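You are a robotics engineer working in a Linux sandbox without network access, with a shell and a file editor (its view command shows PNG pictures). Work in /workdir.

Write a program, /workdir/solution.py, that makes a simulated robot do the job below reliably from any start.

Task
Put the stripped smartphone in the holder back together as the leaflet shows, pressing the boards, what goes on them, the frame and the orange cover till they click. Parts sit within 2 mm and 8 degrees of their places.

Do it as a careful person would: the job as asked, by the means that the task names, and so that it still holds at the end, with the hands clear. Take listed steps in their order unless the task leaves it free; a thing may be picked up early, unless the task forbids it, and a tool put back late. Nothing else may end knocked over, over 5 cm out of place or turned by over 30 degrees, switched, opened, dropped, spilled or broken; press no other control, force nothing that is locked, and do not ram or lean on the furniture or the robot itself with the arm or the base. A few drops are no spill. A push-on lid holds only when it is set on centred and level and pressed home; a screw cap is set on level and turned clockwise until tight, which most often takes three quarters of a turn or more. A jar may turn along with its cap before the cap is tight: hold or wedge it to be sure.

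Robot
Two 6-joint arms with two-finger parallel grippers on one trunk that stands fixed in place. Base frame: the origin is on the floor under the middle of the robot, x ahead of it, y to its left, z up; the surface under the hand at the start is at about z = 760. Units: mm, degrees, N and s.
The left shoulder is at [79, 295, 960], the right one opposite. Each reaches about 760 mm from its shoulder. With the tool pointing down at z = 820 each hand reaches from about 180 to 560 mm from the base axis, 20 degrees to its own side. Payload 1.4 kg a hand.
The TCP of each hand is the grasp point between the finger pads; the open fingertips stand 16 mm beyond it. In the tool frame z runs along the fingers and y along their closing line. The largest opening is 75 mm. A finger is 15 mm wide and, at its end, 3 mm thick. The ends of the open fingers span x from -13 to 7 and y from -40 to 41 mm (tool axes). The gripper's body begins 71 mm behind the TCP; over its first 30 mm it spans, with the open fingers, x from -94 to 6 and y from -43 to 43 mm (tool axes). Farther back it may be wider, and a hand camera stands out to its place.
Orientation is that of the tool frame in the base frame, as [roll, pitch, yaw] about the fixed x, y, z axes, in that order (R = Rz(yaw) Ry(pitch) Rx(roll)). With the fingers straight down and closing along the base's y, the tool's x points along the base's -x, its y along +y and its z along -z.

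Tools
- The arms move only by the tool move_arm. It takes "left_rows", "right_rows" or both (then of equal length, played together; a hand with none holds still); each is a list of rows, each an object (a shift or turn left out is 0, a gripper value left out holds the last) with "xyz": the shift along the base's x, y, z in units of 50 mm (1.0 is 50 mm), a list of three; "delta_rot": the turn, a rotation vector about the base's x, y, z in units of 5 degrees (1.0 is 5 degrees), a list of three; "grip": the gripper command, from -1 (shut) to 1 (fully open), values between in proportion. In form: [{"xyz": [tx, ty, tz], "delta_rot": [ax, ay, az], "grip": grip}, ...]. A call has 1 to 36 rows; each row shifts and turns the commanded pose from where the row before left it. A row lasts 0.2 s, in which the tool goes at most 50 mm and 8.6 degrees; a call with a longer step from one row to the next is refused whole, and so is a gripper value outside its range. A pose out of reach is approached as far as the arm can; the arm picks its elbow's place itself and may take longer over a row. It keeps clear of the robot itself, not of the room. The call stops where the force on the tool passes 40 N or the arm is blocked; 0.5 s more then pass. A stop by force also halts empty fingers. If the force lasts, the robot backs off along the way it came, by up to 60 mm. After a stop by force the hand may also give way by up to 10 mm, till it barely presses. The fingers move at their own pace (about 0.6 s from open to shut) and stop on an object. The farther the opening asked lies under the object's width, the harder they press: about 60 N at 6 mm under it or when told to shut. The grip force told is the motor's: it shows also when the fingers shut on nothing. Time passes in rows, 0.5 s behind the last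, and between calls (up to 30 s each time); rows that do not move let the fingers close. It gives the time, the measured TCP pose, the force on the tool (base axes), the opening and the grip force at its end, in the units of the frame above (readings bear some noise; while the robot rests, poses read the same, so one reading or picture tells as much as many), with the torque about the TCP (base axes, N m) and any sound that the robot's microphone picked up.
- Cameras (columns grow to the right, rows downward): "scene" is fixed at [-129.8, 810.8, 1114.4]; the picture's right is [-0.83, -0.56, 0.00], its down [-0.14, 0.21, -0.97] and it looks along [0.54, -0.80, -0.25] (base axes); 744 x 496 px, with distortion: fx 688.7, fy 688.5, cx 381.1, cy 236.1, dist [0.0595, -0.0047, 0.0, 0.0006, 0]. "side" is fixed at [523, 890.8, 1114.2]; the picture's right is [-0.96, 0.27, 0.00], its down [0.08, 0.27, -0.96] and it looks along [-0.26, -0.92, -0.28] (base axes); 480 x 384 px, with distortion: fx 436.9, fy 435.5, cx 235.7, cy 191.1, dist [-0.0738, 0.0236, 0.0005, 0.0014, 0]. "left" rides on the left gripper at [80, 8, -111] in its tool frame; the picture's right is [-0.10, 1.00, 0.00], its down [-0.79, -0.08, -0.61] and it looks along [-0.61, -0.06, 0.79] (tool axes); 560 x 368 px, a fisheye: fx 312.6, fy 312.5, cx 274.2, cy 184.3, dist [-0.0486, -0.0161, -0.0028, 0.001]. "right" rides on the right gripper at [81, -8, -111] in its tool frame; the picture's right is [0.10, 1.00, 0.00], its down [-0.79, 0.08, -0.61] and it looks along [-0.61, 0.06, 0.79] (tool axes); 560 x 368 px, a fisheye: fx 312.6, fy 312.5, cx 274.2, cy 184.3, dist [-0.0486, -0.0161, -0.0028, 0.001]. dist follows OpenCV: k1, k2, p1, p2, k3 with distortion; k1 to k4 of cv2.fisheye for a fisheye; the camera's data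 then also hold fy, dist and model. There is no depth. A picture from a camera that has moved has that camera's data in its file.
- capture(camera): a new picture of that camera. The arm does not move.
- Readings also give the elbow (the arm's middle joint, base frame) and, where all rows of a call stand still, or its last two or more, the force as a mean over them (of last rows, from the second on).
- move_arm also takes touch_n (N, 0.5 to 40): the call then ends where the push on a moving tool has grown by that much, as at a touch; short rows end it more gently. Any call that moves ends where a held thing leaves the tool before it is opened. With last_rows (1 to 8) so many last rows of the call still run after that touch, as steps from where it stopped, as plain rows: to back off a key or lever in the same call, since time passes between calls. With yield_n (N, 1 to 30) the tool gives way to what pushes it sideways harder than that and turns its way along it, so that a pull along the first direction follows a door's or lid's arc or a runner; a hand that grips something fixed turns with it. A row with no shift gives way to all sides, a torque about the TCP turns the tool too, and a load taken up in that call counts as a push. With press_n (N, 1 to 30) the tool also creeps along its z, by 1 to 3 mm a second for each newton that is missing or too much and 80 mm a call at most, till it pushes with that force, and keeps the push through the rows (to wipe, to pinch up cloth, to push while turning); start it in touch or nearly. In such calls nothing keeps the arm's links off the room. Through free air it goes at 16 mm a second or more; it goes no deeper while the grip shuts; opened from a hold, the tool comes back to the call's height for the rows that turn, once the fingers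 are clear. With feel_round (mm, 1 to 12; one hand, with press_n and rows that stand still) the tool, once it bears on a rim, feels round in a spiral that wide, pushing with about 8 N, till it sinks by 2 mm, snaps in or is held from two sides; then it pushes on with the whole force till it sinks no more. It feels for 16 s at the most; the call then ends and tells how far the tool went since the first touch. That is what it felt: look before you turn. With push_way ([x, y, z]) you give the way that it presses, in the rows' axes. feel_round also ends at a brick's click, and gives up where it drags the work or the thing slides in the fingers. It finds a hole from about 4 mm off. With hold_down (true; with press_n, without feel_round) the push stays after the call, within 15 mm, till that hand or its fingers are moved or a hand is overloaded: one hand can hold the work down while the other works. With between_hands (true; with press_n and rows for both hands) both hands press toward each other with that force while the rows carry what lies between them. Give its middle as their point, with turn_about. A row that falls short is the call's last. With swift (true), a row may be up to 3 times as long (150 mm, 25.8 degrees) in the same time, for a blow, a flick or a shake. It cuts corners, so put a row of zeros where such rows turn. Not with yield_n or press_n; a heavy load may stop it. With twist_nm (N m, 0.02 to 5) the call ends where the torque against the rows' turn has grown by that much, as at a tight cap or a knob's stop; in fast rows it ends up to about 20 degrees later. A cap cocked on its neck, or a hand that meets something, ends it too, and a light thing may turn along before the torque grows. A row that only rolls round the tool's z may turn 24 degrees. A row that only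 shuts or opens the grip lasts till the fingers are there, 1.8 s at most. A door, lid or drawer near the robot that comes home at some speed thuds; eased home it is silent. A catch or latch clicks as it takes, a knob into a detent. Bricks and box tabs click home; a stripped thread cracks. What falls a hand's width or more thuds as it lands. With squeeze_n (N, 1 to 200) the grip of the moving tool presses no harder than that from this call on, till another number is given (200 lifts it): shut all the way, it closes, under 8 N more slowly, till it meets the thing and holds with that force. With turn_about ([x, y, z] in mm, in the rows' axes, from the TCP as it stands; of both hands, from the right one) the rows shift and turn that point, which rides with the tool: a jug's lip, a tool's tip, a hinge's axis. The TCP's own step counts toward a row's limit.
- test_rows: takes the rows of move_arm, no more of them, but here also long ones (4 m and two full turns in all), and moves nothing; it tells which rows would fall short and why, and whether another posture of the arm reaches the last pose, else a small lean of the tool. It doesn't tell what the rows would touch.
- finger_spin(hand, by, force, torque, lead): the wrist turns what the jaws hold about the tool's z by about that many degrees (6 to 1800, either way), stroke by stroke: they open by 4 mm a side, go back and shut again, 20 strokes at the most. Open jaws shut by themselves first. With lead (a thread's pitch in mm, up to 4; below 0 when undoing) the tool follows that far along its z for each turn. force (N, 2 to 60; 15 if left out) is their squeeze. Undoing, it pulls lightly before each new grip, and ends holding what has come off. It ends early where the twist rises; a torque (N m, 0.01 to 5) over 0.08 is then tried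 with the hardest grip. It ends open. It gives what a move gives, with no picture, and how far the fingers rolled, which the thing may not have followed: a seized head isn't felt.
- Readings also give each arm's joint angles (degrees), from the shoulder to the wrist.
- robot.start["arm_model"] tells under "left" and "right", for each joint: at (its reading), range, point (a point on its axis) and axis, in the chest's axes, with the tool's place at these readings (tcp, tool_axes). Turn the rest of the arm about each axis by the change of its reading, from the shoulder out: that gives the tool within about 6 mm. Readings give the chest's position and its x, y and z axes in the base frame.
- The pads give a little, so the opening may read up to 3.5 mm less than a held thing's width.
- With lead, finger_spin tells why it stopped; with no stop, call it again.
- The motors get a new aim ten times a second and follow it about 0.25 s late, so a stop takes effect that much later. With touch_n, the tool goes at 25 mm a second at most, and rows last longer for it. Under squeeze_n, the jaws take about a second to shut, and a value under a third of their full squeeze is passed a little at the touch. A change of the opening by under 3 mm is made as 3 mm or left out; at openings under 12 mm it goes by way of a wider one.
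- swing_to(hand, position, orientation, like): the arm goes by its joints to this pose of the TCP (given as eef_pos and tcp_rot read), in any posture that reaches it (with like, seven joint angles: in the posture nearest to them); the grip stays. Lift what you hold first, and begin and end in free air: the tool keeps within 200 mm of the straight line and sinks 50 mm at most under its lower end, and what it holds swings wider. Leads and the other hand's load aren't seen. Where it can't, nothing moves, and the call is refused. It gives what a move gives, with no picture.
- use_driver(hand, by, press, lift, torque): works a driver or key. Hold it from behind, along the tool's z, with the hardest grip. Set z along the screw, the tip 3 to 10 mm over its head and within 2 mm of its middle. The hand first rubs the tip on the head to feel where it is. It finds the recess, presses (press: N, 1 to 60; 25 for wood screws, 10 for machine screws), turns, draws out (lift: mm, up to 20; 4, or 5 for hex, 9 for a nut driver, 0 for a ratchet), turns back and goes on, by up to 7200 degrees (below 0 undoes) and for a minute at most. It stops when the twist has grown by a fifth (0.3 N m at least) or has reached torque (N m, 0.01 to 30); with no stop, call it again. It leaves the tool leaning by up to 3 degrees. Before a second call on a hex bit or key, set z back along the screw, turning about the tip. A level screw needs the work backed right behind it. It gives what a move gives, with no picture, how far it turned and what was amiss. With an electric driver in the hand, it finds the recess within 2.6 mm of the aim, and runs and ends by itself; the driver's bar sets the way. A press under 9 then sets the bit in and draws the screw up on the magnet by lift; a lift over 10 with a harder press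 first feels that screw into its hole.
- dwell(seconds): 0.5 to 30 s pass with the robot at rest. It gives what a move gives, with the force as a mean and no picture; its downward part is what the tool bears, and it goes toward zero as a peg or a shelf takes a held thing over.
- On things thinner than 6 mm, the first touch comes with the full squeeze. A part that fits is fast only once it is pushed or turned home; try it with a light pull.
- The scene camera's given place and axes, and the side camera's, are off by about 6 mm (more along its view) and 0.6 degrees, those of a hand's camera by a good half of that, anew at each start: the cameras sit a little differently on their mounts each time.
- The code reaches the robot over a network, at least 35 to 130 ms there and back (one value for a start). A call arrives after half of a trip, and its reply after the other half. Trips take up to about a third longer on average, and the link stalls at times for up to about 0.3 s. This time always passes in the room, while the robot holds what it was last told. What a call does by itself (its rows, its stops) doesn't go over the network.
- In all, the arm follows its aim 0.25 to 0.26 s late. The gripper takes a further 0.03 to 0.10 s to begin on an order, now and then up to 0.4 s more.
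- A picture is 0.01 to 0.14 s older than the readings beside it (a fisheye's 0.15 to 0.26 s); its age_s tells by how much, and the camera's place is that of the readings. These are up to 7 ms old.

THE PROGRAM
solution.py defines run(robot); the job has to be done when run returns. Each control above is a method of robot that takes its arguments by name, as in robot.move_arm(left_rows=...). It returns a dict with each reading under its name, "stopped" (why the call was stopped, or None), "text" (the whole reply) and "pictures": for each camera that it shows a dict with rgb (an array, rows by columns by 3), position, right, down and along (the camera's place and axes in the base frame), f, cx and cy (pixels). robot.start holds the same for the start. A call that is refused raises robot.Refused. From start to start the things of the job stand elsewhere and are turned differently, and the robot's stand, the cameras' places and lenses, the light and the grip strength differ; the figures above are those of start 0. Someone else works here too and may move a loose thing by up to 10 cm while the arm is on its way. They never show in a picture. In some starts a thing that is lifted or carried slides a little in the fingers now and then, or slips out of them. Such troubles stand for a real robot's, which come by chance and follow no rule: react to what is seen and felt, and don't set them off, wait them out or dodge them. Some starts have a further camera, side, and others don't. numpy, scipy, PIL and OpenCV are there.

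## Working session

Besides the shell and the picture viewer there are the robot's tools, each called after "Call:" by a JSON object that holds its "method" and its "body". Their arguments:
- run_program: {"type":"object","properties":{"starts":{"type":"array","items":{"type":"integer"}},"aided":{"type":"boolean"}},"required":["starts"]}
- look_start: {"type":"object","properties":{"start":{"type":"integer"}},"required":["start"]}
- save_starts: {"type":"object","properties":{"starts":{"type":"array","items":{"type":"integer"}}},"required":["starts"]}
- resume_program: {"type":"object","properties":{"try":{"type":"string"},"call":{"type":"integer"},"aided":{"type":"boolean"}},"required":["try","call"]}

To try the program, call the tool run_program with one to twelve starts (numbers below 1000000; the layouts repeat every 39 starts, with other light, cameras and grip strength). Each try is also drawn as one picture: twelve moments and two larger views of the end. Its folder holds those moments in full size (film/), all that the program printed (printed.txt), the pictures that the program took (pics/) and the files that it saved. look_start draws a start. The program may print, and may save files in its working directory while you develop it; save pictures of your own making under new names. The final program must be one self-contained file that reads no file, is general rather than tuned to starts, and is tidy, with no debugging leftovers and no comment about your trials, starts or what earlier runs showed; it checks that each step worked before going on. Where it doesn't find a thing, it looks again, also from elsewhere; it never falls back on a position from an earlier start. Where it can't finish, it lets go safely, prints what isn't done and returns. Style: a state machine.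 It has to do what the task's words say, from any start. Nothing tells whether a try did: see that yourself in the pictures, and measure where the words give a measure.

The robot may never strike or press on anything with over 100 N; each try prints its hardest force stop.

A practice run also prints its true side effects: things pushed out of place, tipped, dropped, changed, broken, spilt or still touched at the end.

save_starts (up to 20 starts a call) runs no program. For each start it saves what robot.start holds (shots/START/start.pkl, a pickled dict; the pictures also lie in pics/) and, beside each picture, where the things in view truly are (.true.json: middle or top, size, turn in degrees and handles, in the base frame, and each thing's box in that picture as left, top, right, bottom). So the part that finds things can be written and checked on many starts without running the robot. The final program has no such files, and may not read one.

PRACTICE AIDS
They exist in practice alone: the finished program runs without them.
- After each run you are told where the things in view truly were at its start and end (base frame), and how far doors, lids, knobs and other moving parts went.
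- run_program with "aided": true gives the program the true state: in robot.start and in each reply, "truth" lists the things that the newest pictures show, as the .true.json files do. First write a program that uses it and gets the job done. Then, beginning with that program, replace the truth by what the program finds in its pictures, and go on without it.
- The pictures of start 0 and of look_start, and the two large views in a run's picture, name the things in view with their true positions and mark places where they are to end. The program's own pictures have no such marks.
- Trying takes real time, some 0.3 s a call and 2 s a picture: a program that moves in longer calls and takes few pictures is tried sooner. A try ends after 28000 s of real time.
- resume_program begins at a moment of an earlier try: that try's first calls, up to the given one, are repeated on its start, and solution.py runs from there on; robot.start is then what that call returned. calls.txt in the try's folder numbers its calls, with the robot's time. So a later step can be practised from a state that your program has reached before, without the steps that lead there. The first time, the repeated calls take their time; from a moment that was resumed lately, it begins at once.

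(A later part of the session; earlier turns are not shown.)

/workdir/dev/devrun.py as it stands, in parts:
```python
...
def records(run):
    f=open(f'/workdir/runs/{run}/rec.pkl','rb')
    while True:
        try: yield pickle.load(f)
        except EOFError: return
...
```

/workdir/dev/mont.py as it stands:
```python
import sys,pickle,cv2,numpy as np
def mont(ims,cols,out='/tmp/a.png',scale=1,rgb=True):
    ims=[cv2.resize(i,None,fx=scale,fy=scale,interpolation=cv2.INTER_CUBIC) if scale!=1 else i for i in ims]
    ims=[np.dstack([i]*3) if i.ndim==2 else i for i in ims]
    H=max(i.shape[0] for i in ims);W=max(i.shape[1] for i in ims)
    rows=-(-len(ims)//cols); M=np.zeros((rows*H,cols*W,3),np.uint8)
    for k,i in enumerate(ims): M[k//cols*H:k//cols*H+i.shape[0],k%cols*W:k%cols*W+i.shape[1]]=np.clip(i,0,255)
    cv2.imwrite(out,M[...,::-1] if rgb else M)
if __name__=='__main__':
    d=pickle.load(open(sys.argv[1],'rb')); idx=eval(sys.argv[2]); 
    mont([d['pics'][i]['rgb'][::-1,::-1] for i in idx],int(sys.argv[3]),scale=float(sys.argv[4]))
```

```bash
cd /workdir; cat dev/fv.py dev/over.py; ls runs/026_start12 runs/026_start12/film | head -40; for s in 19 20; do echo "=== $s"; dev/lg 026_start$s "PLAN sim" 130; done
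```

```text
"""fv.py RUN n1-n2 ... [-k scale] [-o]: full views (kept) by call number with optional overlay of .part"""
from over import *
A=sys.argv[1:];ov='-o' in A;A=[a for a in A if a!='-o'];k=1.6
if '-k' in A: i=A.index('-k');k=float(A[i+1]);del A[i:i+2]
ims=[];PT={p.name:p for p in make_parts()}
for a in A:
    if 'start' in a: V=loadviews(a);continue
    lo,hi=(list(map(int,a.split('-')))*2)[:2]
    for v in V:
        if lo<=v.n<=hi:
            im=cv2.resize(np.clip(v.rgb*1.25,0,255).astype(np.uint8),None,fx=k,fy=k,interpolation=cv2.INTER_CUBIC)
            if ov and hasattr(v,'part'):
                part=PT[v.tag[1]];E=part.edges_from(apply(inverse(v.part),v.eye));px=v.pixels(apply(v.part,E[:,:3]))
                for u in (px[v.shows(px)]+.5)*k-.5: cv2.circle(im,tuple(int(round(x)) for x in u),1,(0,255,0),-1)
            im=im[int(20*k):int(300*k),int(100*k):int(460*k)][::-1,::-1].copy();cv2.putText(im,str(v.n),(3,18),0,.6,(255,255,0),2);ims.append(im)
mont(ims,max(1,int(1800/360/k)))
"""over.py RUN partprefix [indices] [-p]: overlays of fitted part edges on the kept views"""
from pre import *
from mont import mont
def draw(v,part,p,k=5,half=None,plain=False,label=None):
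    c=v.pixels(apply(p,part.middle));half=half or int(max(30,part.radius*2.6))
    M=np.array([[k,0,k*(half-c[0])],[0,k,k*(half-c[1])]],float)
    im=cv2.warpAffine(v.rgb,M,(int(2*half*k),)*2,flags=cv2.INTER_CUBIC);im=np.clip(im*1.3,0,255).astype(np.uint8)
    if not plain:
        E=part.edges_from(apply(inverse(p),v.camera[:3,3]));px=v.pixels(apply(p,E[:,:3]));ok=v.shows(px)
        sight=unit(apply(inverse(p),v.camera[:3,3])-E[:,:3]);ok&=((sight*E[:,12:15]).sum(1)>.03)|((sight*E[:,15:18]).sum(1)>.03)
        for u in px[ok]@M[:,:2].T+M[:,2]: cv2.circle(im,tuple(int(round(x)) for x in u),1,(0,255,0),-1)
    for ax,col in((np.array([0,part.half[1]+4,part.height]),(255,0,255)),):
        u=v.pixels(apply(p,ax))@M[:,:2].T+M[:,2];cv2.circle(im,tuple(int(x) for x in u),3,col,-1)
    im=im[::-1,::-1].copy();cv2.putText(im,str(label or v.n),(3,14),0,.5,(255,255,0),1)
    return im
if __name__=='__main__':
    plain='-p' in sys.argv;A=[a for a in sys.argv if a!='-p'];ims=[]
    for run in A[1].split(','):
        part=[p for p in make_parts() if p.name.startswith(A[2])][0]
        V=[v for v in loadviews(run) if v.tag[1]==part.name and hasattr(v,'part')]
        idx=eval(A[3]) if len(A)>3 else range(len(V))
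        ims+=[draw(V[i],part,V[i].part,5 if part.radius<20 else 2.5 if part.radius<50 else 1.5,plain=plain) for i in idx if i<len(V)]
    mont(ims,max(1,1800//ims[0].shape[1]))
runs/026_start12:
calls.txt
film
film.png
log.txt
pics
printed.txt
rec.pkl
solution.py
views2.pkl

runs/026_start12/film:
00_0s.png
01_31s.png
02_68s.png
03_92s.png
04_118s.png
05_168s.png
06_209s.png
07_287s.png
08_357s.png
09_442s.png
10_606s.png
11_660s.png
=== 19
== PLAN sim reader t 163.5
 hold ('left', 1, 0, 3) -0.5 (0, 0) False
== PICK sim reader t 163.5
 spot 2.52 [0.66 0.44 0. 0. 0. 0. ]
 near share 0.97 like 0.78 [-0.09 0.25 0. -0. -0. -1.06]
 (bench share 0.45 117.19 call 138 )
 near share 0.91 like 0.76 [-0.03 0.38 0. 0. -0.01 0.72]
 at grasp 4 [0.23 -0.34 0.37 -0.15 0.15 0.36] [38.12 34.58 106.58 16.8 106.89 30.85]
 held share 0.59 like 0.58 [0.01 -0.19 1.1 0.3 1.28 -0.34]
 shut -1.4 out 0.5 2.1
 (bench share 0.45 119.84 call 142 )
 near share 0.94 like 0.75 [0.23 0.06 0. 0. -0.01 -0.65]
 at grasp 0 [-0.15 -0.3 -0.3 -0.37 -0. -0.22] [38.31 34.56 106.52 16.81 106.97 30.89]
 held share 0.66 like 0.59 [0.01 -0.14 1.78 0.47 -0.11 -0.45]
 shut -1.4 out 0.57 2.1
 (bench share 0.44 115.41 call 146 )
 near share 0.95 like 0.75 [-0.29 0.24 0. 0. -0.01 0.95]
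 at grasp 0 [-0.56 -0.35 -0.11 0.06 -0.06 0.58] [38.29 34.54 106.5 16.78 107.02 30.92]
 held share 0.71 like 0.59 [0.01 -0.13 1.62 0.36 -0.86 -0.28]
 shut -1.4 out 0.79 2.1
== INSERT sim reader t 194.1
 q [26.71 59.94 52.75 42.06 101.79 20.01]
 held share 0.75 like 0.57 [0.08 0.06 -0.26 0.59 1.28 -0.65]
 landed 5 [-0.36 0.54 3.29] -> [-1.29 0.09 -0.04] yaw -0.2
 dragged 0 [0.41 0.83 2.03]
 dragged 1 [-0.44 0.19 0.72 3.92]
 cornered [-1. -1.] [-0.7 0.29 0.09] yaw -0.5
 level [0.18 -0.46 0.79 0.91 -0.77 -0.07]
 opened 2.8
== CHECK sim reader t 231.1
 check share 0.92 like 0.79 [0.02 -0.14 1.52 0.27 -0.18 -14.55]
== PLAN shield can t 238.0
 hold ('left', 1, 0, 3) -0.7 (0, 0) False
== PICK shield can t 238.0
 (bench share 0.38 139.7 call 189 )
 spot 2.99 [0.47 0. 0. 0. 0. 0. ]
 (bench share 0.38 131.76 call 192 )
 near share 0.89 like 0.93 [-0.1 0.41 0. -0. -0.01 -0.56]
 (bench share 0.34 113.27 call 194 )
 near share 0.94 like 0.93 [0.12 -0. 0. -0. -0.01 0.22]
 at grasp 1 [-0.2 -0.71 0.01 0.13 0.11 0.13] [21.99 24.09 125.16 4.88 99.62 15.73]
 (bench share 0.34 124.32 call 196 )
 held share 0.72 like 0.87 [0.01 -0. 1.89 0.4 -0.09 -0.42]
 shut -1.15 out 0.22 2.1
 (bench share 0.37 123.05 call 203 )
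 near share 0.90 like 0.94 [0.5 0.48 0. -0. -0.01 0.13]
 at grasp 5 [0.24 -0.28 -0.69 0.31 -0.04 0.22] [21.99 24.04 125.3 4.67 99.72 15.84]
 (bench share 0.31 112.55 call 205 )
 held share 0.72 like 0.88 [0.01 0. 1.86 0.4 -0.07 -0.42]
 shut -1.15 out 0.65 2.1
 (bench share 0.34 112.33 call 207 )
 near share 0.90 like 0.93 [0.37 0.14 0. -0. -0. -0.18]
 at grasp 0 [0.64 -0.15 -1.19 0.27 -0. 0.09] [22.02 24.06 125.29 4.76 99.71 15.9 ]
 (bench share 0.31 110.32 call 209 )
 held share 0.84 like 0.89 [0.01 -0.09 1.46 0.19 -0.72 -0.1 ]
 shut -1.15 out 1.33 2.1
== INSERT shield can t 274.1
 q [27.49 53.76 64.77 35.99 101.95 20.91]
 held share 0.80 like 0.88 [-0.04 -0.11 0.34 0.34 -1.92 -0.28]
 settled 0.3
 landed 4 [-0.27 -0.5 3.1 ] -> [1.6 -1.17 -0.3 ] yaw 0.4
 dragged 0 [-2.34 -1.8 -1.06 -0.2 0.42 4.07]
 dragged 1 [-1.37 -0.95 0.72 1.13 1.46 1.99]
 cornered [-1. 1.] [-0.6 -1.82 -0.28] yaw 0.5
 (bench share 0.45 167.62 call 242 )
 held share 0.82 like 0.87 [-0.02 0.04 -0.19 0.28 1.42 -0.36]
 landed 1 [0.62 0.27 2.39] -> [2.01 -0.78 2.54] yaw -0.2
 dragged 1 [1.3]
 dragged 0 [-1.58 -1.16 0.2 1.88 2.44 3.84]
 cornered [-1. -1.] [-0.3 -0.14 0.78] yaw -0.8
 level [0.1 -0.45 1.3 0.92 -0.94 -0.2 ]
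 pressed [-1.5 -0.7 22.2] False [-6.39 4.64 -6.53]
 opened 2.75
== CHECK shield can t 335.1
 check share 0.56 like 0.80 [-0.14 2.33 -0.09 -2.97 1.86 -2.85]
== PLAN shield can t 342.0
 hold ('left', 1, 0, 4) 1.5 (0, 0) False
== PICK shield can t 342.0
 spot on holder 0.58 0.82 [2.89 -0.5 0.12 1.94 1.49 0.19]
 near share 0.48 like 0.76 [1.84 0.33 0.12 2.01 -2.22 -2.98]
 near share 0.48 like 0.75 [-0.24 0.21 -0.01 -0.05 0.04 2.91]
 at grasp 4 [0.12 -1.31 0.71 1.9 -0.04 2.4 ] [28.27 49.71 78.92 18.72 102.89 14.41]
 held share 0.64 like 0.79 [0. 0. 0.08 0.19 0.24 -0.14]
 shut -1.15 out 1.4 2.1
== INSERT shield can t 360.1
 q [29.38 47.31 80.26 20.41 106.58 20.33]
 held share 0.78 like 0.86 [-0.39 -0.2 -0.55 0.09 -3.05 0.1 ]
 landed 3 [-0.45 -0.03 2.7 ] -> [-1.5 -2.46 0.56] yaw -0.0
 landed 1 [0.26 0.79 2.58] -> [0.38 -1.61 0.28] yaw 0.0
 slid 0 [-1.88 1.37 9.86] [9.86 -3.75]
 held share 0.75 like 0.86 [0.05 0. 0.03 0.06 -0.51 -0.06]
 settled 0.26
 landed 2 [0.56 0.51 3.41] -> [0.14 0.14 -0.3 ] yaw 0.4
 dragged 1 [-0.68 -0.24 0.36 0.9 2.98]
TROUBLE the left hand met something stopped in row 2 (left hand): the arm was blocked (hand on something outside); the commanded pose is now the measured one
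== RECOVER shield can t 400.3
== LAY_DOWN shield can t 402.2
 opened 9.75
== PLAN shield can t 415.4
 hold ('left', 1, 0, 2) -0.0 (0, 0) False
== PICK shield can t 415.4
 spot 2.91 [-3.51 0. -0. 0. 0. 0. ]
 near share 0.98 like 0.91 [0.14 -0.36 0. -0. -0.01 0. ]
 near share 0.91 like 0.91 [0.04 -0.01 0. -0. -0.01 -0.52]
 at grasp 2 [0.34 0.09 0.07 0.02 -0.13 -0.62] [39.5 43.42 90.14 32.28 100.82 33.25]
 held share 0.82 like 0.93 [0. -0.01 1.37 -0.39 -1.17 0.61]
 shut -1.15 out 0.72 2.1
 near share 0.96 like 0.91 [0.06 -0.01 0. -0. -0.01 0.48]
 at grasp 0 [0.13 0.08 0.02 0.1 0.02 -0.16] [39.53 43.43 90.1 32.53 100.79 33.29]
 held share 0.80 like 0.93 [0. 0.03 1.39 -0.35 -1.22 0.49]
 shut -1.15 out 0.82 2.1
== INSERT shield can t 433.5
 q [26.28 67.29 36.64 59.54 97.88 21.44]
 held share 0.76 like 0.94 [0.11 0.17 0.12 -0.51 -0.64 0.63]
 landed 2 [-0.26 0.48 3.14] -> [-1.46 1.65 0.48] yaw 0.2
 dragged 0 [0.94 2.19]
 dragged 1 [1.11 1.64]
 cornered [-1. 1.] [-0.32 -0.47 0.54] yaw 0.3
 level [0.09 0.18 1.09 -1.21 0.39 0.03]
 pressed [-2.1 1.5 22. ] False [-3.37 0.1 -3.76]
 held share 0.84 like 0.94 [-0.14 0.12 -0.12 -0.41 0.82 0.58]
 landed 7 [0.32 0.25 3.09] -> [0.84 0.74 1.82] yaw -0.4
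 dragged 1 [-1.12 0.76 1.27 1.79 2.32 2.64]
 dragged 0 [1.4]
 cornered [-1. -1.] [-0.77 -1.42 0.06] yaw -0.8
 level [-0.09 -0.36 0.99 0.9 -0.33 -0.22]
 pressed [-1.7 0.3 22. ] False [-3.27 1.64 -4.2 ]
 opened 3.15
== CHECK shield can t 493.2
 check share 0.77 like 0.92 [-0.05 0.1 1.43 -0.52 -1.25 -4.26]
=== 20
== PLAN sim reader t 101.8
 hold ('left', 1, 0, 2) -0.6 (0, 0) False
== PICK sim reader t 101.8
 spot 2.47 [0.44 0. 0. 0. 0. 0. ]
 near share 0.91 like 0.79 [0.13 0.03 0. 0. -0. -0.35]
 near share 0.90 like 0.76 [-0.02 -0.22 0. -0. -0. -0.11]
 at grasp 4 [0.57 -0.52 -0.23 -0.24 0.05 0.05] [39.92 32.81 106.78 28.2 102.95 39.24]
 held share 0.63 like 0.48 [0.02 -0.17 2.01 0.33 2.69 -0.21]
 shut -1.3 out 0.14 2.1
 near share 0.85 like 0.74 [-1.49 -0.09 0. -0. -0. -0.04]
 at grasp 0 [-1.02 -0.17 -0.25 -0.17 0.01 0.03] [39.86 32.78 106.77 28.09 102.92 39.08]
 held share 0.77 like 0.54 [-0. -0.11 1.4 0.23 -0.51 -0.37]
 shut -1.3 out 1.45 2.1
== INSERT sim reader t 122.2
 q [27.57 58.41 52.68 53.42 99.62 27.53]
 held share 0.80 like 0.45 [-0.17 0.05 0.12 0.35 0.53 -0.48]
 landed 6 [0.3 -0.31 2.04] -> [0.59 -0.88 0.14] yaw -0.3
 dragged 0 [-0.5 0.57 2.18]
 dragged 1 [-0.87 2.37]
 cornered [-1. -1.] [-1.09 0.48 0.07] yaw -0.4
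 level [0.47 -0.77 0.73 0.75 -0.71 0.07]
 pressed [-0.9 0.6 21.7] True [-3.72 3.63 -5.54]
 opened 2.6
== CHECK sim reader t 153.4
 check share 0.88 like 0.80 [-0.01 -0.29 0.13 -0.03 -0.44 0.93]
== PLAN shield can t 158.7
 hold ('left', 0, 90, 0) -1.3 (0, 0) False
== PICK shield can t 158.7
 spot 2.27 [0. 0.47 0. 0. 0. -3.36]
 near share 0.73 like 0.69 [0.07 0.24 0. 0. 0. -0.39]
 near share 0.80 like 0.65 [-0.06 -0.01 -0. 0. -0. -0.49]
 at grasp 2 [-0.59 0.46 0.38 0.07 -0.21 -0.4 ] [15.73 26.78 118.72 38.26 90.55 106.49]
 held share 0.74 like 0.46 [0. 0.04 1.36 -0.94 -0.11 0.28]
 shut -1.2 out 0.42 2.1
 near share 0.73 like 0.69 [0.09 0. 0. 0. 0. 0.88]
 at grasp 0 [-0.29 -0.79 0.33 0.28 -0.2 0.49] [15.7 26.82 118.66 38.09 90.51 106.47]
 held share 0.77 like 0.47 [-0. 0.04 2.01 -0.36 -0.02 0.05]
 shut -1.2 out -0.05 2.1
 near share 0.73 like 0.65 [-0.08 0.03 -0. 0. -0. -0.89]
 at grasp 2 [0.05 0.46 0.07 0.07 -0.09 -1.04] [15.72 26.74 118.68 38.28 90.37 107.07]
 held share 0.54 like 0.61 [-0. 0.05 2.33 0. 0.02 -0.06]
 shut -1.0 out -0.05 2.1
 near share 0.84 like 0.66 [-0.5 -0.18 -0. 0. 0. 1.89]
 at grasp 0 [0.14 -0.81 -0.19 0.05 -0.1 0.89] [15.72 26.76 118.55 38.42 90.34 107.08]
 held share 0.75 like 0.51 [-0. 0.04 1.61 -1.1 0.08 -0.16]
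 shut -1.0 out 0.69 2.1
== INSERT shield can t 191.5
 q [23.73 59.19 52.63 71.01 90.13 114.67]
 held share 0.57 like 0.48 [-0. -0.08 0.24 1.54 0.01 -0.03]
 landed 3 [-0.63 -0.06 3.98] -> [-0.88 -2.07 -0.16] yaw 0.2
 dragged 0 [0.72 1.56 2.07]
 dragged 1 [-1.88 -0.79 -0.24 0.17 4.46]
 cornered [-1. 1.] [-1.97 0.98 -0.56] yaw 0.2
 held share 0.67 like 0.51 [-0. 0.27 0.03 -1.53 0.09 -0.25]
 landed 7 [0.51 -0.47 4.49] -> [0.86 0.61 -0.18] yaw -0.1
 dragged 1 [2.73]
 dragged 0 [1.64]
 cornered [1. 1.] [-0.08 0.36 -0.18] yaw -0.1
 level [0.32 0.75 0.24 -1.32 0.64 0.05]
 pressed [-2.5 2.8 22.9] False [-3.7 2.36 -3.92]
 opened 3.2
== CHECK shield can t 242.4
 check share 0.61 like 0.70 [-0.61 0.02 -0.18 7.2 8.14 -0.04]
== PRESS shield can t 249.7
 pressed [-1.8 1.5 22.3] False [-2.64 1.65 1.01]
 pressed [0.6 -0.7 30.5] False [-5.68 4.55 -5.71]
TROUBLE the left hand met something stopped in row 1 (left hand): the arm was blocked (hand on something outside); the commanded pose is now the measured one
== RECOVER shield can t 265.6
== EXAMINE shield can t 267.4
== SURVEY shield can t 274.7
 found headphone module 1.84 0.0 [-108.62 229.72 0. 0. 0. 45.6 ]
 found selfie camera 2.33 -6.0 [101.09 266.3 -1.45 89.67 9.11 9.11]
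 found earpiece 2.06 0.0 [-3.92 -146. 0. 0. 0. 134.41]
 found vibration motor 1.55 0.0 [-149.8 -210.78 0. 0. 0. 0.3 ]
 found charging board 2.12 6.8 [30.42 -134.33 6.8 0. 0. 0. ]
 found shield can 2.22 -6.0 [68. 364.79 -6. 0. 0. 128.41]
 found wide camera 0.95 0.0 [-114.93 -50.83 0. 0. 0. 59.04]
 found main camera 2.13 0.0 [-144.6 78.99 0. 0. 0. 0. ]
 found loudspeaker 1.94 None [-48.41 -334.21 -1.78 24.4 -15.73 64.28]
 found battery 2.87 0.0 [-92.6 -184.8 0. 0. 0. -19.68]
 found link strip 1.57 -6.0 [21.62 -346. -6. 0. 0. 0. ]
 found connector clip 2.42 6.8 [-109.11 -176.95 6.8 0. 0. 64.44]
 found mid frame 2.98 0.0 [7. 320.4 0. 0. 0. 154.29]
 found rear cover 3.04 0.0 [43.4 -312. 0. 0. 0. -2.82]
== PLAN shield can t 309.3
== PLAN mid frame t 309.3
 hold ('left', 0, -90, 0) -13.5 (0, 0) [-70. 160. 0. 0. 0. 150.01]
== PICK mid frame t 309.3
 spot 2.83 [-2.32 0.21 0. 0. 0. -3.92]
 near share 0.82 like 0.91 [-0.06 -0.13 -0.01 -0.02 -0. -0.06]
 near share 0.79 like 0.92 [-0.61 -0.89 0.01 -0.07 0.01 0.1 ]
 at grasp 10 [0.21 0.32 -0.73 0.14 -0. -0. ] [-11.24 63.35 52.06 68.34 90.19 53.1 ]
 held share 0.82 like 0.91 [-0. 0.52 0.81 -0.07 0.17 -0.02]
 shut -1.1 out 6.57 4.0
== LAY_DOWN mid frame t 358.0
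 opened 9.9
== PLAN shield can t 369.6
 hold ('left', 1, 0, 3) -0.4 (0, 0) False
== PICK shield can t 369.6
 spot 0.86 [7.5 7.2 0. 0. 0. -10.4]
== PLAN shield can t 374.9
 hold ('left', 1, 0, 4) 1.8 (0, 0) False
== PICK shield can t 374.9
 spot 1.29 [-1.14 6.04 -0. 0. -0. -10.24]
== PLAN shield can t 377.4
 hold ('left', 0, 90, 3) -2.3 (0, 0) [-150. -40. 0. -0. -0. -90.01]
== PICK shield can t 377.4
 spot 1.35 [-2.83 2.02 -0. -0. 0. 8. ]
 near share 0.21 like 0.88 [0.65 0.07 0. -0. -0. 9.57]
 near share 0.25 like 0.82 [-0.02 -1.21 -0. -0. 0. 0.84]
 at grasp 4 [-1.5 0.1 0.54 0.34 -0.35 0.73] [-9.01 58.36 66.85 29.81 101.41 19.68]
 missed -15.0 0.0 None
== RECOVER shield can t 399.2
== EXAMINE shield can t 401.0
 examined 1.15 -6.0 [28.97 369.22 -6. 0. 0. 101.98]
== PLAN shield can t 407.0
 hold ('left', 1, 0, 1) -0.8 (0, 0) False
== PICK shield can t 407.0
 spot -0.08 [10.77 5.62 0. -0. -0. 10.24]
== EXAMINE shield can t 413.1
 examined 1.03 -6.0 [83.52 367.36 -6. 0. 0. 106.35]
== PLAN shield can t 419.8
 hold ('left', 0, 90, 4) -2.0 (0, 0) [-150. -40. 0. -0. -0. -90.01]
== PICK shield can t 419.8
 spot 1.44 [-5.87 6.6 -0. 0. 0. -8. ]
 near share 0.25 like 0.83 [-0.4 1.48 0. 0. -0. 7.96]
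 near share 0.25 like 0.77 [-0.61 0.89 0. 0. 0. 3.86]
 at grasp 10 [-0.07 -0.52 -0.97 2.41 -0.19 2.92] [-9.97 52.16 83.81 8. 97.44 9.04]
 missed -15.0 42.2 None
== RECOVER shield can t 451.1
```

```bash
cd /workdir; cat dev/devrun.py; grep -n "snap" runs/026_start19/calls.txt | head; dev/lg 026_start19 "PLAN logic" 50; sed -n 160,185p runs/026_start19/calls.txt | cut -c1-200
```

```text
"""dev harness: loads src/*.py into one namespace, records every call"""
import glob,pickle,os,time,sys,traceback
sys.path.insert(0,'/workdir/dev')
def load(d='/workdir/dev/src'):
    import types
    m=types.ModuleType('sol');sys.modules['sol']=m
    for f in sorted(glob.glob(d+'/*.py')): exec(compile(open(f).read(),f,'exec'),m.__dict__)
    return m
class Rec:
    def __init__(s,robot):
        s.robot=robot;s.start=robot.start;s.Refused=robot.Refused;s.n=0;s.f=open('rec.pkl','wb');s.put('start',{},robot.start);s.t=0;s.truth=robot.start.get('truth')
    def put(s,name,kw,r): pickle.dump((name,kw,r),s.f);s.f.flush()
    def __getattr__(s,name):
        def call(**kw):
            s.n+=1
            try: r=getattr(s.robot,name)(**kw)
            except s.Refused as e: s.put(name,kw,{'refused':str(e)}); raise
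            s.t=r.get('t',s.t);s.put(name,kw,r)
            if r.get('truth'): s.truth=r['truth']
            return r
        return call
def records(run):
    f=open(f'/workdir/runs/{run}/rec.pkl','rb')
    while True:
        try: yield pickle.load(f)
        except EOFError: return
def startno(): return int(os.getcwd().split('start')[-1].split('_')[0])
class Stub:
    def __init__(s,start): s.start={k:v for k,v in start.items()}
== PLAN logic board t 39.8
 hold ('left', 0, 90, -3) -2.5 (0, 0.1) False
== PICK logic board t 39.8
 spot 1.33 [0. 0. -0. 0. 0. 0.]
 near share 0.43 like 0.56 [-0.67 0.4 0. 0. -0. -0.23]
 near share 0.47 like 0.56 [-0.03 -0.21 0.01 0. -0. -0.23]
 at grasp 10 [-0.21 1.07 1.46 -0.05 0.2 -0.24] [-0.09 74.92 38.86 68.34 58.58 86.43]
 held share 0.43 like 0.56 [0.14 -0.12 0.97 1.45 -0.07 -0.57]
 shut -0.9 out 0.65 3.0
 near share 0.44 like 0.56 [0.03 -0.3 0.01 -0. 0. -0.71]
 at grasp 3 [-0.1 -1.02 0.2 0.6 0.18 -0.75] [-0.03 75.58 37.29 68.97 58.58 86.39]
 held share 0.42 like 0.58 [0.25 -0.08 2.58 -0.54 0.02 -0.79]
 shut -0.9 out 0.18 3.0
 near share 0.44 like 0.55 [-0.04 0.79 0.01 0. -0. 0.94]
 at grasp 1 [0.64 -1.01 -0.19 0.21 0.16 0.67] [-0.08 75.2 37.87 68.67 58.63 85.79]
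 held share 0.43 like 0.63 [0.2 0.05 1.21 -1.01 -0.3 0.9 ]
 shut -0.9 out 2.1 3.0
== INSERT logic board t 84.6
 q [11.42 67.63 47.8 59.9 59.11 99.98]
 held share 0.45 like 0.67 [0.08 -0.46 1.32 2.08 -0.9 -0.07]
 landed 8 [-0.1 -0.04 2.85] -> [-0.94 -2.22 1.73] yaw -0.1
 dragged 0 [0.95 1.78]
 dragged 1 [-2.65 -1.88 1.61 2. 2.21 2.65]
 cornered [-1. 1.] [0.13 0.11 1.59] yaw 0.0
 level [-0.24 -0.15 2.12 -0.72 -0.07 -0.14]
 pressed [1. -0.7 21.7] False [-4.39 3.74 -6.16]
 held share 0.49 like 0.69 [0.03 -0.03 0.37 0.69 -1.01 -0.11]
 landed 6 [-0.6 0.24 2.96] -> [-0.64 -1.13 1.91] yaw -0.0
 dragged 1 [-0.11 0.08 1.95 2.39 2.68 2.96]
 dragged 0 [1.76]
 cornered [-1. -1.] [0.21 0.68 1.26] yaw -0.1
 level [-0.11 -0.86 2.37 0.7 -0.62 -0.07]
 pressed [-2.6 0.3 23.1] False [-3.74 2.92 -5.7 ]
 opened 2.6
== CHECK logic board t 154.1
 check share 0.54 like 0.68 [-0.2 -0.41 -0.02 0.25 -0.32 -0.92]
== PLAN sim reader t 163.5
 hold ('left', 1, 0, 3) -0.5 (0, 0) False
== PICK sim reader t 163.5
 spot 2.52 [0.66 0.44 0. 0. 0. 0. ]
 near share 0.97 like 0.78 [-0.09 0.25 0. -0. -0. -1.06]
 (bench share 0.45 117.19 call 138 )
 near share 0.91 like 0.76 [-0.03 0.38 0. 0. -0.01 0.72]
 at grasp 4 [0.23 -0.34 0.37 -0.15 0.15 0.36] [38.12 34.58 106.58 16.8 106.89 30.85]
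 held share 0.59 like 0.58 [0.01 -0.19 1.1 0.3 1.28 -0.34]
 shut -1.4 out 0.5 2.1
 (bench share 0.45 119.84 call 142 )
 near share 0.94 like 0.75 [0.23 0.06 0. 0. -0.01 -0.65]
 at grasp 0 [-0.15 -0.3 -0.3 -0.37 -0. -0.22] [38.31 34.56 106.52 16.81 106.97 30.89]
 held share 0.66 like 0.59 [0.01 -0.14 1.78 0.47 -0.11 -0.45]
160 207.7 s move_arm
161 208.9 s move_arm
162 210.1 s move_arm
163 211.7 s move_arm
164 211.8 s capture
165 212.9 s move_arm
166 213.9 s move_arm
167 214.9 s move_arm
168 216.0 s move_arm
169 217.0 s move_arm
170 218.0 s move_arm
171 219.0 s move_arm
172 220.2 s move_arm
173 221.2 s move_arm
174 221.4 s capture
175 222.9 s move_arm
176 224.1 s move_arm
177 224.2 s capture
178 226.6 s move_arm
179 227.6 s move_arm
180 228.8 s move_arm
181 231.1 s move_arm
182 233.3 s move_arm
183 233.4 s capture
184 236.6 s move_arm
185 238.0 s move_arm
```

```bash
cd /workdir; cat > dev/heard.py <<'E'
"""heard.py RUN [lo hi]: calls with sounds/stops, or all calls in a range"""
from pre import *
run=sys.argv[1];lo,hi=(int(sys.argv[2]),int(sys.argv[3])) if len(sys.argv)>2 else (0,-1)
for n,(name,kw,r) in enumerate(devrun.records(run)):
    if name=='move_arm' and (r.get('heard') or r.get('stopped') or lo<=n<=hi):
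        a='left' if 'left_rows' in kw else 'right'
        print(n,r.get('t'),a[0],len(kw[a+'_rows']),np.array(r[a+'_eef_pos']),np.array(r[a+'_tcp_rot']),'F',np.array(r.get(a+'_mean force',r[a+'_force'])),r[a+'_width'],r[a+'_grasp_force'],r.get('heard') or '',(r.get('stopped') or '')[:70])
E
cd dev; python heard.py 026_start19; python heard.py 026_start19 174 182; python heard.py 026_start12;  python heard.py 026_start20; python fv.py 026_start19 164-190 -k 1.2
```

```text
90 117.8 l 4 [558.5  71.5 805. ] [178.1 -34.7 -93. ] F [-0.2  0.5  3.5] 49.1 49.9  stopped in row 4 (left hand): the arm was blocked (hand on something o
119 149.0 l 4 [558.8  71.8 804.3] [177.9 -33.9 -92.9] F [-4.7 -0.5  3. ] 49.1 50.6 snap stopped in row 4 (left hand): the arm was blocked (hand on something o
178 226.6 l 6 [572.9  66.1 801. ] [178.   29.1 176.7] F [1.5 0.2 3.4] 13.7 50.2 snap stopped in row 6 (left hand): the arm was blocked (hand on something o
179 227.6 l 2 [571.6  65.4 801.8] [178.   28.7 176.6] F [-6.3  3.7  2.5] 13.7 49.8 pop 
262 330.4 l 4 [548.1  66.  801.3] [178.1  27.6 176.3] F [-0.7  0.4  4.4] 12.9 50.1  stopped in row 4 (left hand): the arm was blocked (hand on something o
321 400.3 l 2 [550.7  65.5 800.6] [-175.4   38.6  179.8] F [ 0.8 -0.1 -0.7] 12.9 50.0  stopped in row 2 (left hand): the arm was blocked (hand on something o
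365 455.3 l 4 [547.5  67.6 802.1] [179.4  14.8 175.2] F [0.8 0.8 3.9] 12.9 50.0  stopped in row 4 (left hand): the arm was blocked (hand on something o
395 488.7 l 4 [548.7  65.4 803.6] [176.9  16.8 173.5] F [ 2.3 -1.9  3.3] 12.9 50.3  stopped in row 4 (left hand): the arm was blocked (hand on something o
408 507.5 l 7 [543.9  67.5 798.7] [-178.7   27.5  117.4] F [-2.   1.2 23.1] 0.0 38.0 snap 
90 117.8 l 4 [558.5  71.5 805. ] [178.1 -34.7 -93. ] F [-0.2  0.5  3.5] 49.1 49.9  stopped in row 4 (left hand): the arm was blocked (hand on something o
119 149.0 l 4 [558.8  71.8 804.3] [177.9 -33.9 -92.9] F [-4.7 -0.5  3. ] 49.1 50.6 snap stopped in row 4 (left hand): the arm was blocked (hand on something o
175 222.9 l 4 [569.7  62.7 800.9] [178.   28.7 175.8] F [-3.9  3.8  3.5] 13.7 49.8  
176 224.1 l 3 [572.1  66.8 801.3] [177.8  28.8 176.5] F [-0.7  0.4  4.8] 13.7 50.7  
178 226.6 l 6 [572.9  66.1 801. ] [178.   29.1 176.7] F [1.5 0.2 3.4] 13.7 50.2 snap stopped in row 6 (left hand): the arm was blocked (hand on something o
179 227.6 l 2 [571.6  65.4 801.8] [178.   28.7 176.6] F [-6.3  3.7  2.5] 13.7 49.8 pop 
180 228.8 l 3 [572.   66.9 801.4] [177.8  28.8 176.7] F [-1.03  0.45  2.27] 17.9 0.8  
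181 231.1 l 8 [564.1  70.2 807.4] [177.1  26.7 176.2] F [-2.1  1.  -0.7] 17.9 0.0  
182 233.3 l 7 [564.   69.7 807.6] [177.1  26.7 176.2] F [ 2.07 -0.99 -0.38] 55.0 0.0  
262 330.4 l 4 [548.1  66.  801.3] [178.1  27.6 176.3] F [-0.7  0.4  4.4] 12.9 50.1  stopped in row 4 (left hand): the arm was blocked (hand on something o
321 400.3 l 2 [550.7  65.5 800.6] [-175.4   38.6  179.8] F [ 0.8 -0.1 -0.7] 12.9 50.0  stopped in row 2 (left hand): the arm was blocked (hand on something o
365 455.3 l 4 [547.5  67.6 802.1] [179.4  14.8 175.2] F [0.8 0.8 3.9] 12.9 50.0  stopped in row 4 (left hand): the arm was blocked (hand on something o
395 488.7 l 4 [548.7  65.4 803.6] [176.9  16.8 173.5] F [ 2.3 -1.9  3.3] 12.9 50.3  stopped in row 4 (left hand): the arm was blocked (hand on something o
408 507.5 l 7 [543.9  67.5 798.7] [-178.7   27.5  117.4] F [-2.   1.2 23.1] 0.0 38.0 snap 
81 105.8 l 6 [554.8  15.3 806.7] [-175.9  -33.2  -95.9] F [-0.2  0.1  1.1] 49.3 41.8 snap stopped in row 6 (left hand): the arm was blocked (hand on something o
251 301.6 l 6 [569.2   8.3 809.3] [177.   40.4 176. ] F [ 0.5 -0.7  3.9] 13.6 42.8  stopped in row 6 (left hand): the arm was blocked (hand on something o
267 326.1 l 8 [574.9   5.7 812. ] [175.5  40.9 113.4] F [-0.9  1.   2. ] 0.0 27.5 snap stopped in row 8 (left hand): the arm was blocked (hand on something o
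334 409.7 l 4 [546.5   7.3 808.5] [179.5  32.2 176.3] F [-2.   1.8  3.7] 12.9 45.0  stopped in row 4 (left hand): the arm was blocked (hand on something o
362 440.2 l 4 [546.7   9.6 807.2] [176.9  31.7 175. ] F [-3.3  3.7  4.8] 12.9 44.1 snap stopped in row 4 (left hand): the arm was blocked (hand on something o
71 91.0 l 6 [509.1  76.3 797.9] [175.8   1.8 -89.1] F [-0.7  0.2 22.2] 48.8 42.8 snap 
121 148.6 l 6 [520.9  68.7 798.6] [ 177.5   16.9 -178.7] F [-0.9  0.6 21.7] 13.8 44.2 snap 
122 150.1 l 5 [525.7  66.2 803.1] [ 178.3   18.  -178.3] F [ 0.9 -0.4  2.3] 13.8 44.5 pop 
123 151.2 l 3 [524.5  67.  803.4] [ 178.1   17.6 -178.3] F [-2.28  0.9   0.57] 17.7 0.0 snap 
198 238.2 l 4 [499.8  59.7 802.3] [176.4   1.4 -88.3] F [ 4.2 -1.2  3. ] 13.8 41.7  stopped in row 4 (left hand): the arm was blocked (hand on something o
217 265.6 l 12 [499.6  63.6 805.7] [176.7   0.2 -88.7] F [ 1.9 -0.7  4.6] 0.0 26.2  stopped in row 1 (left hand): the arm was blocked (hand on something o
```

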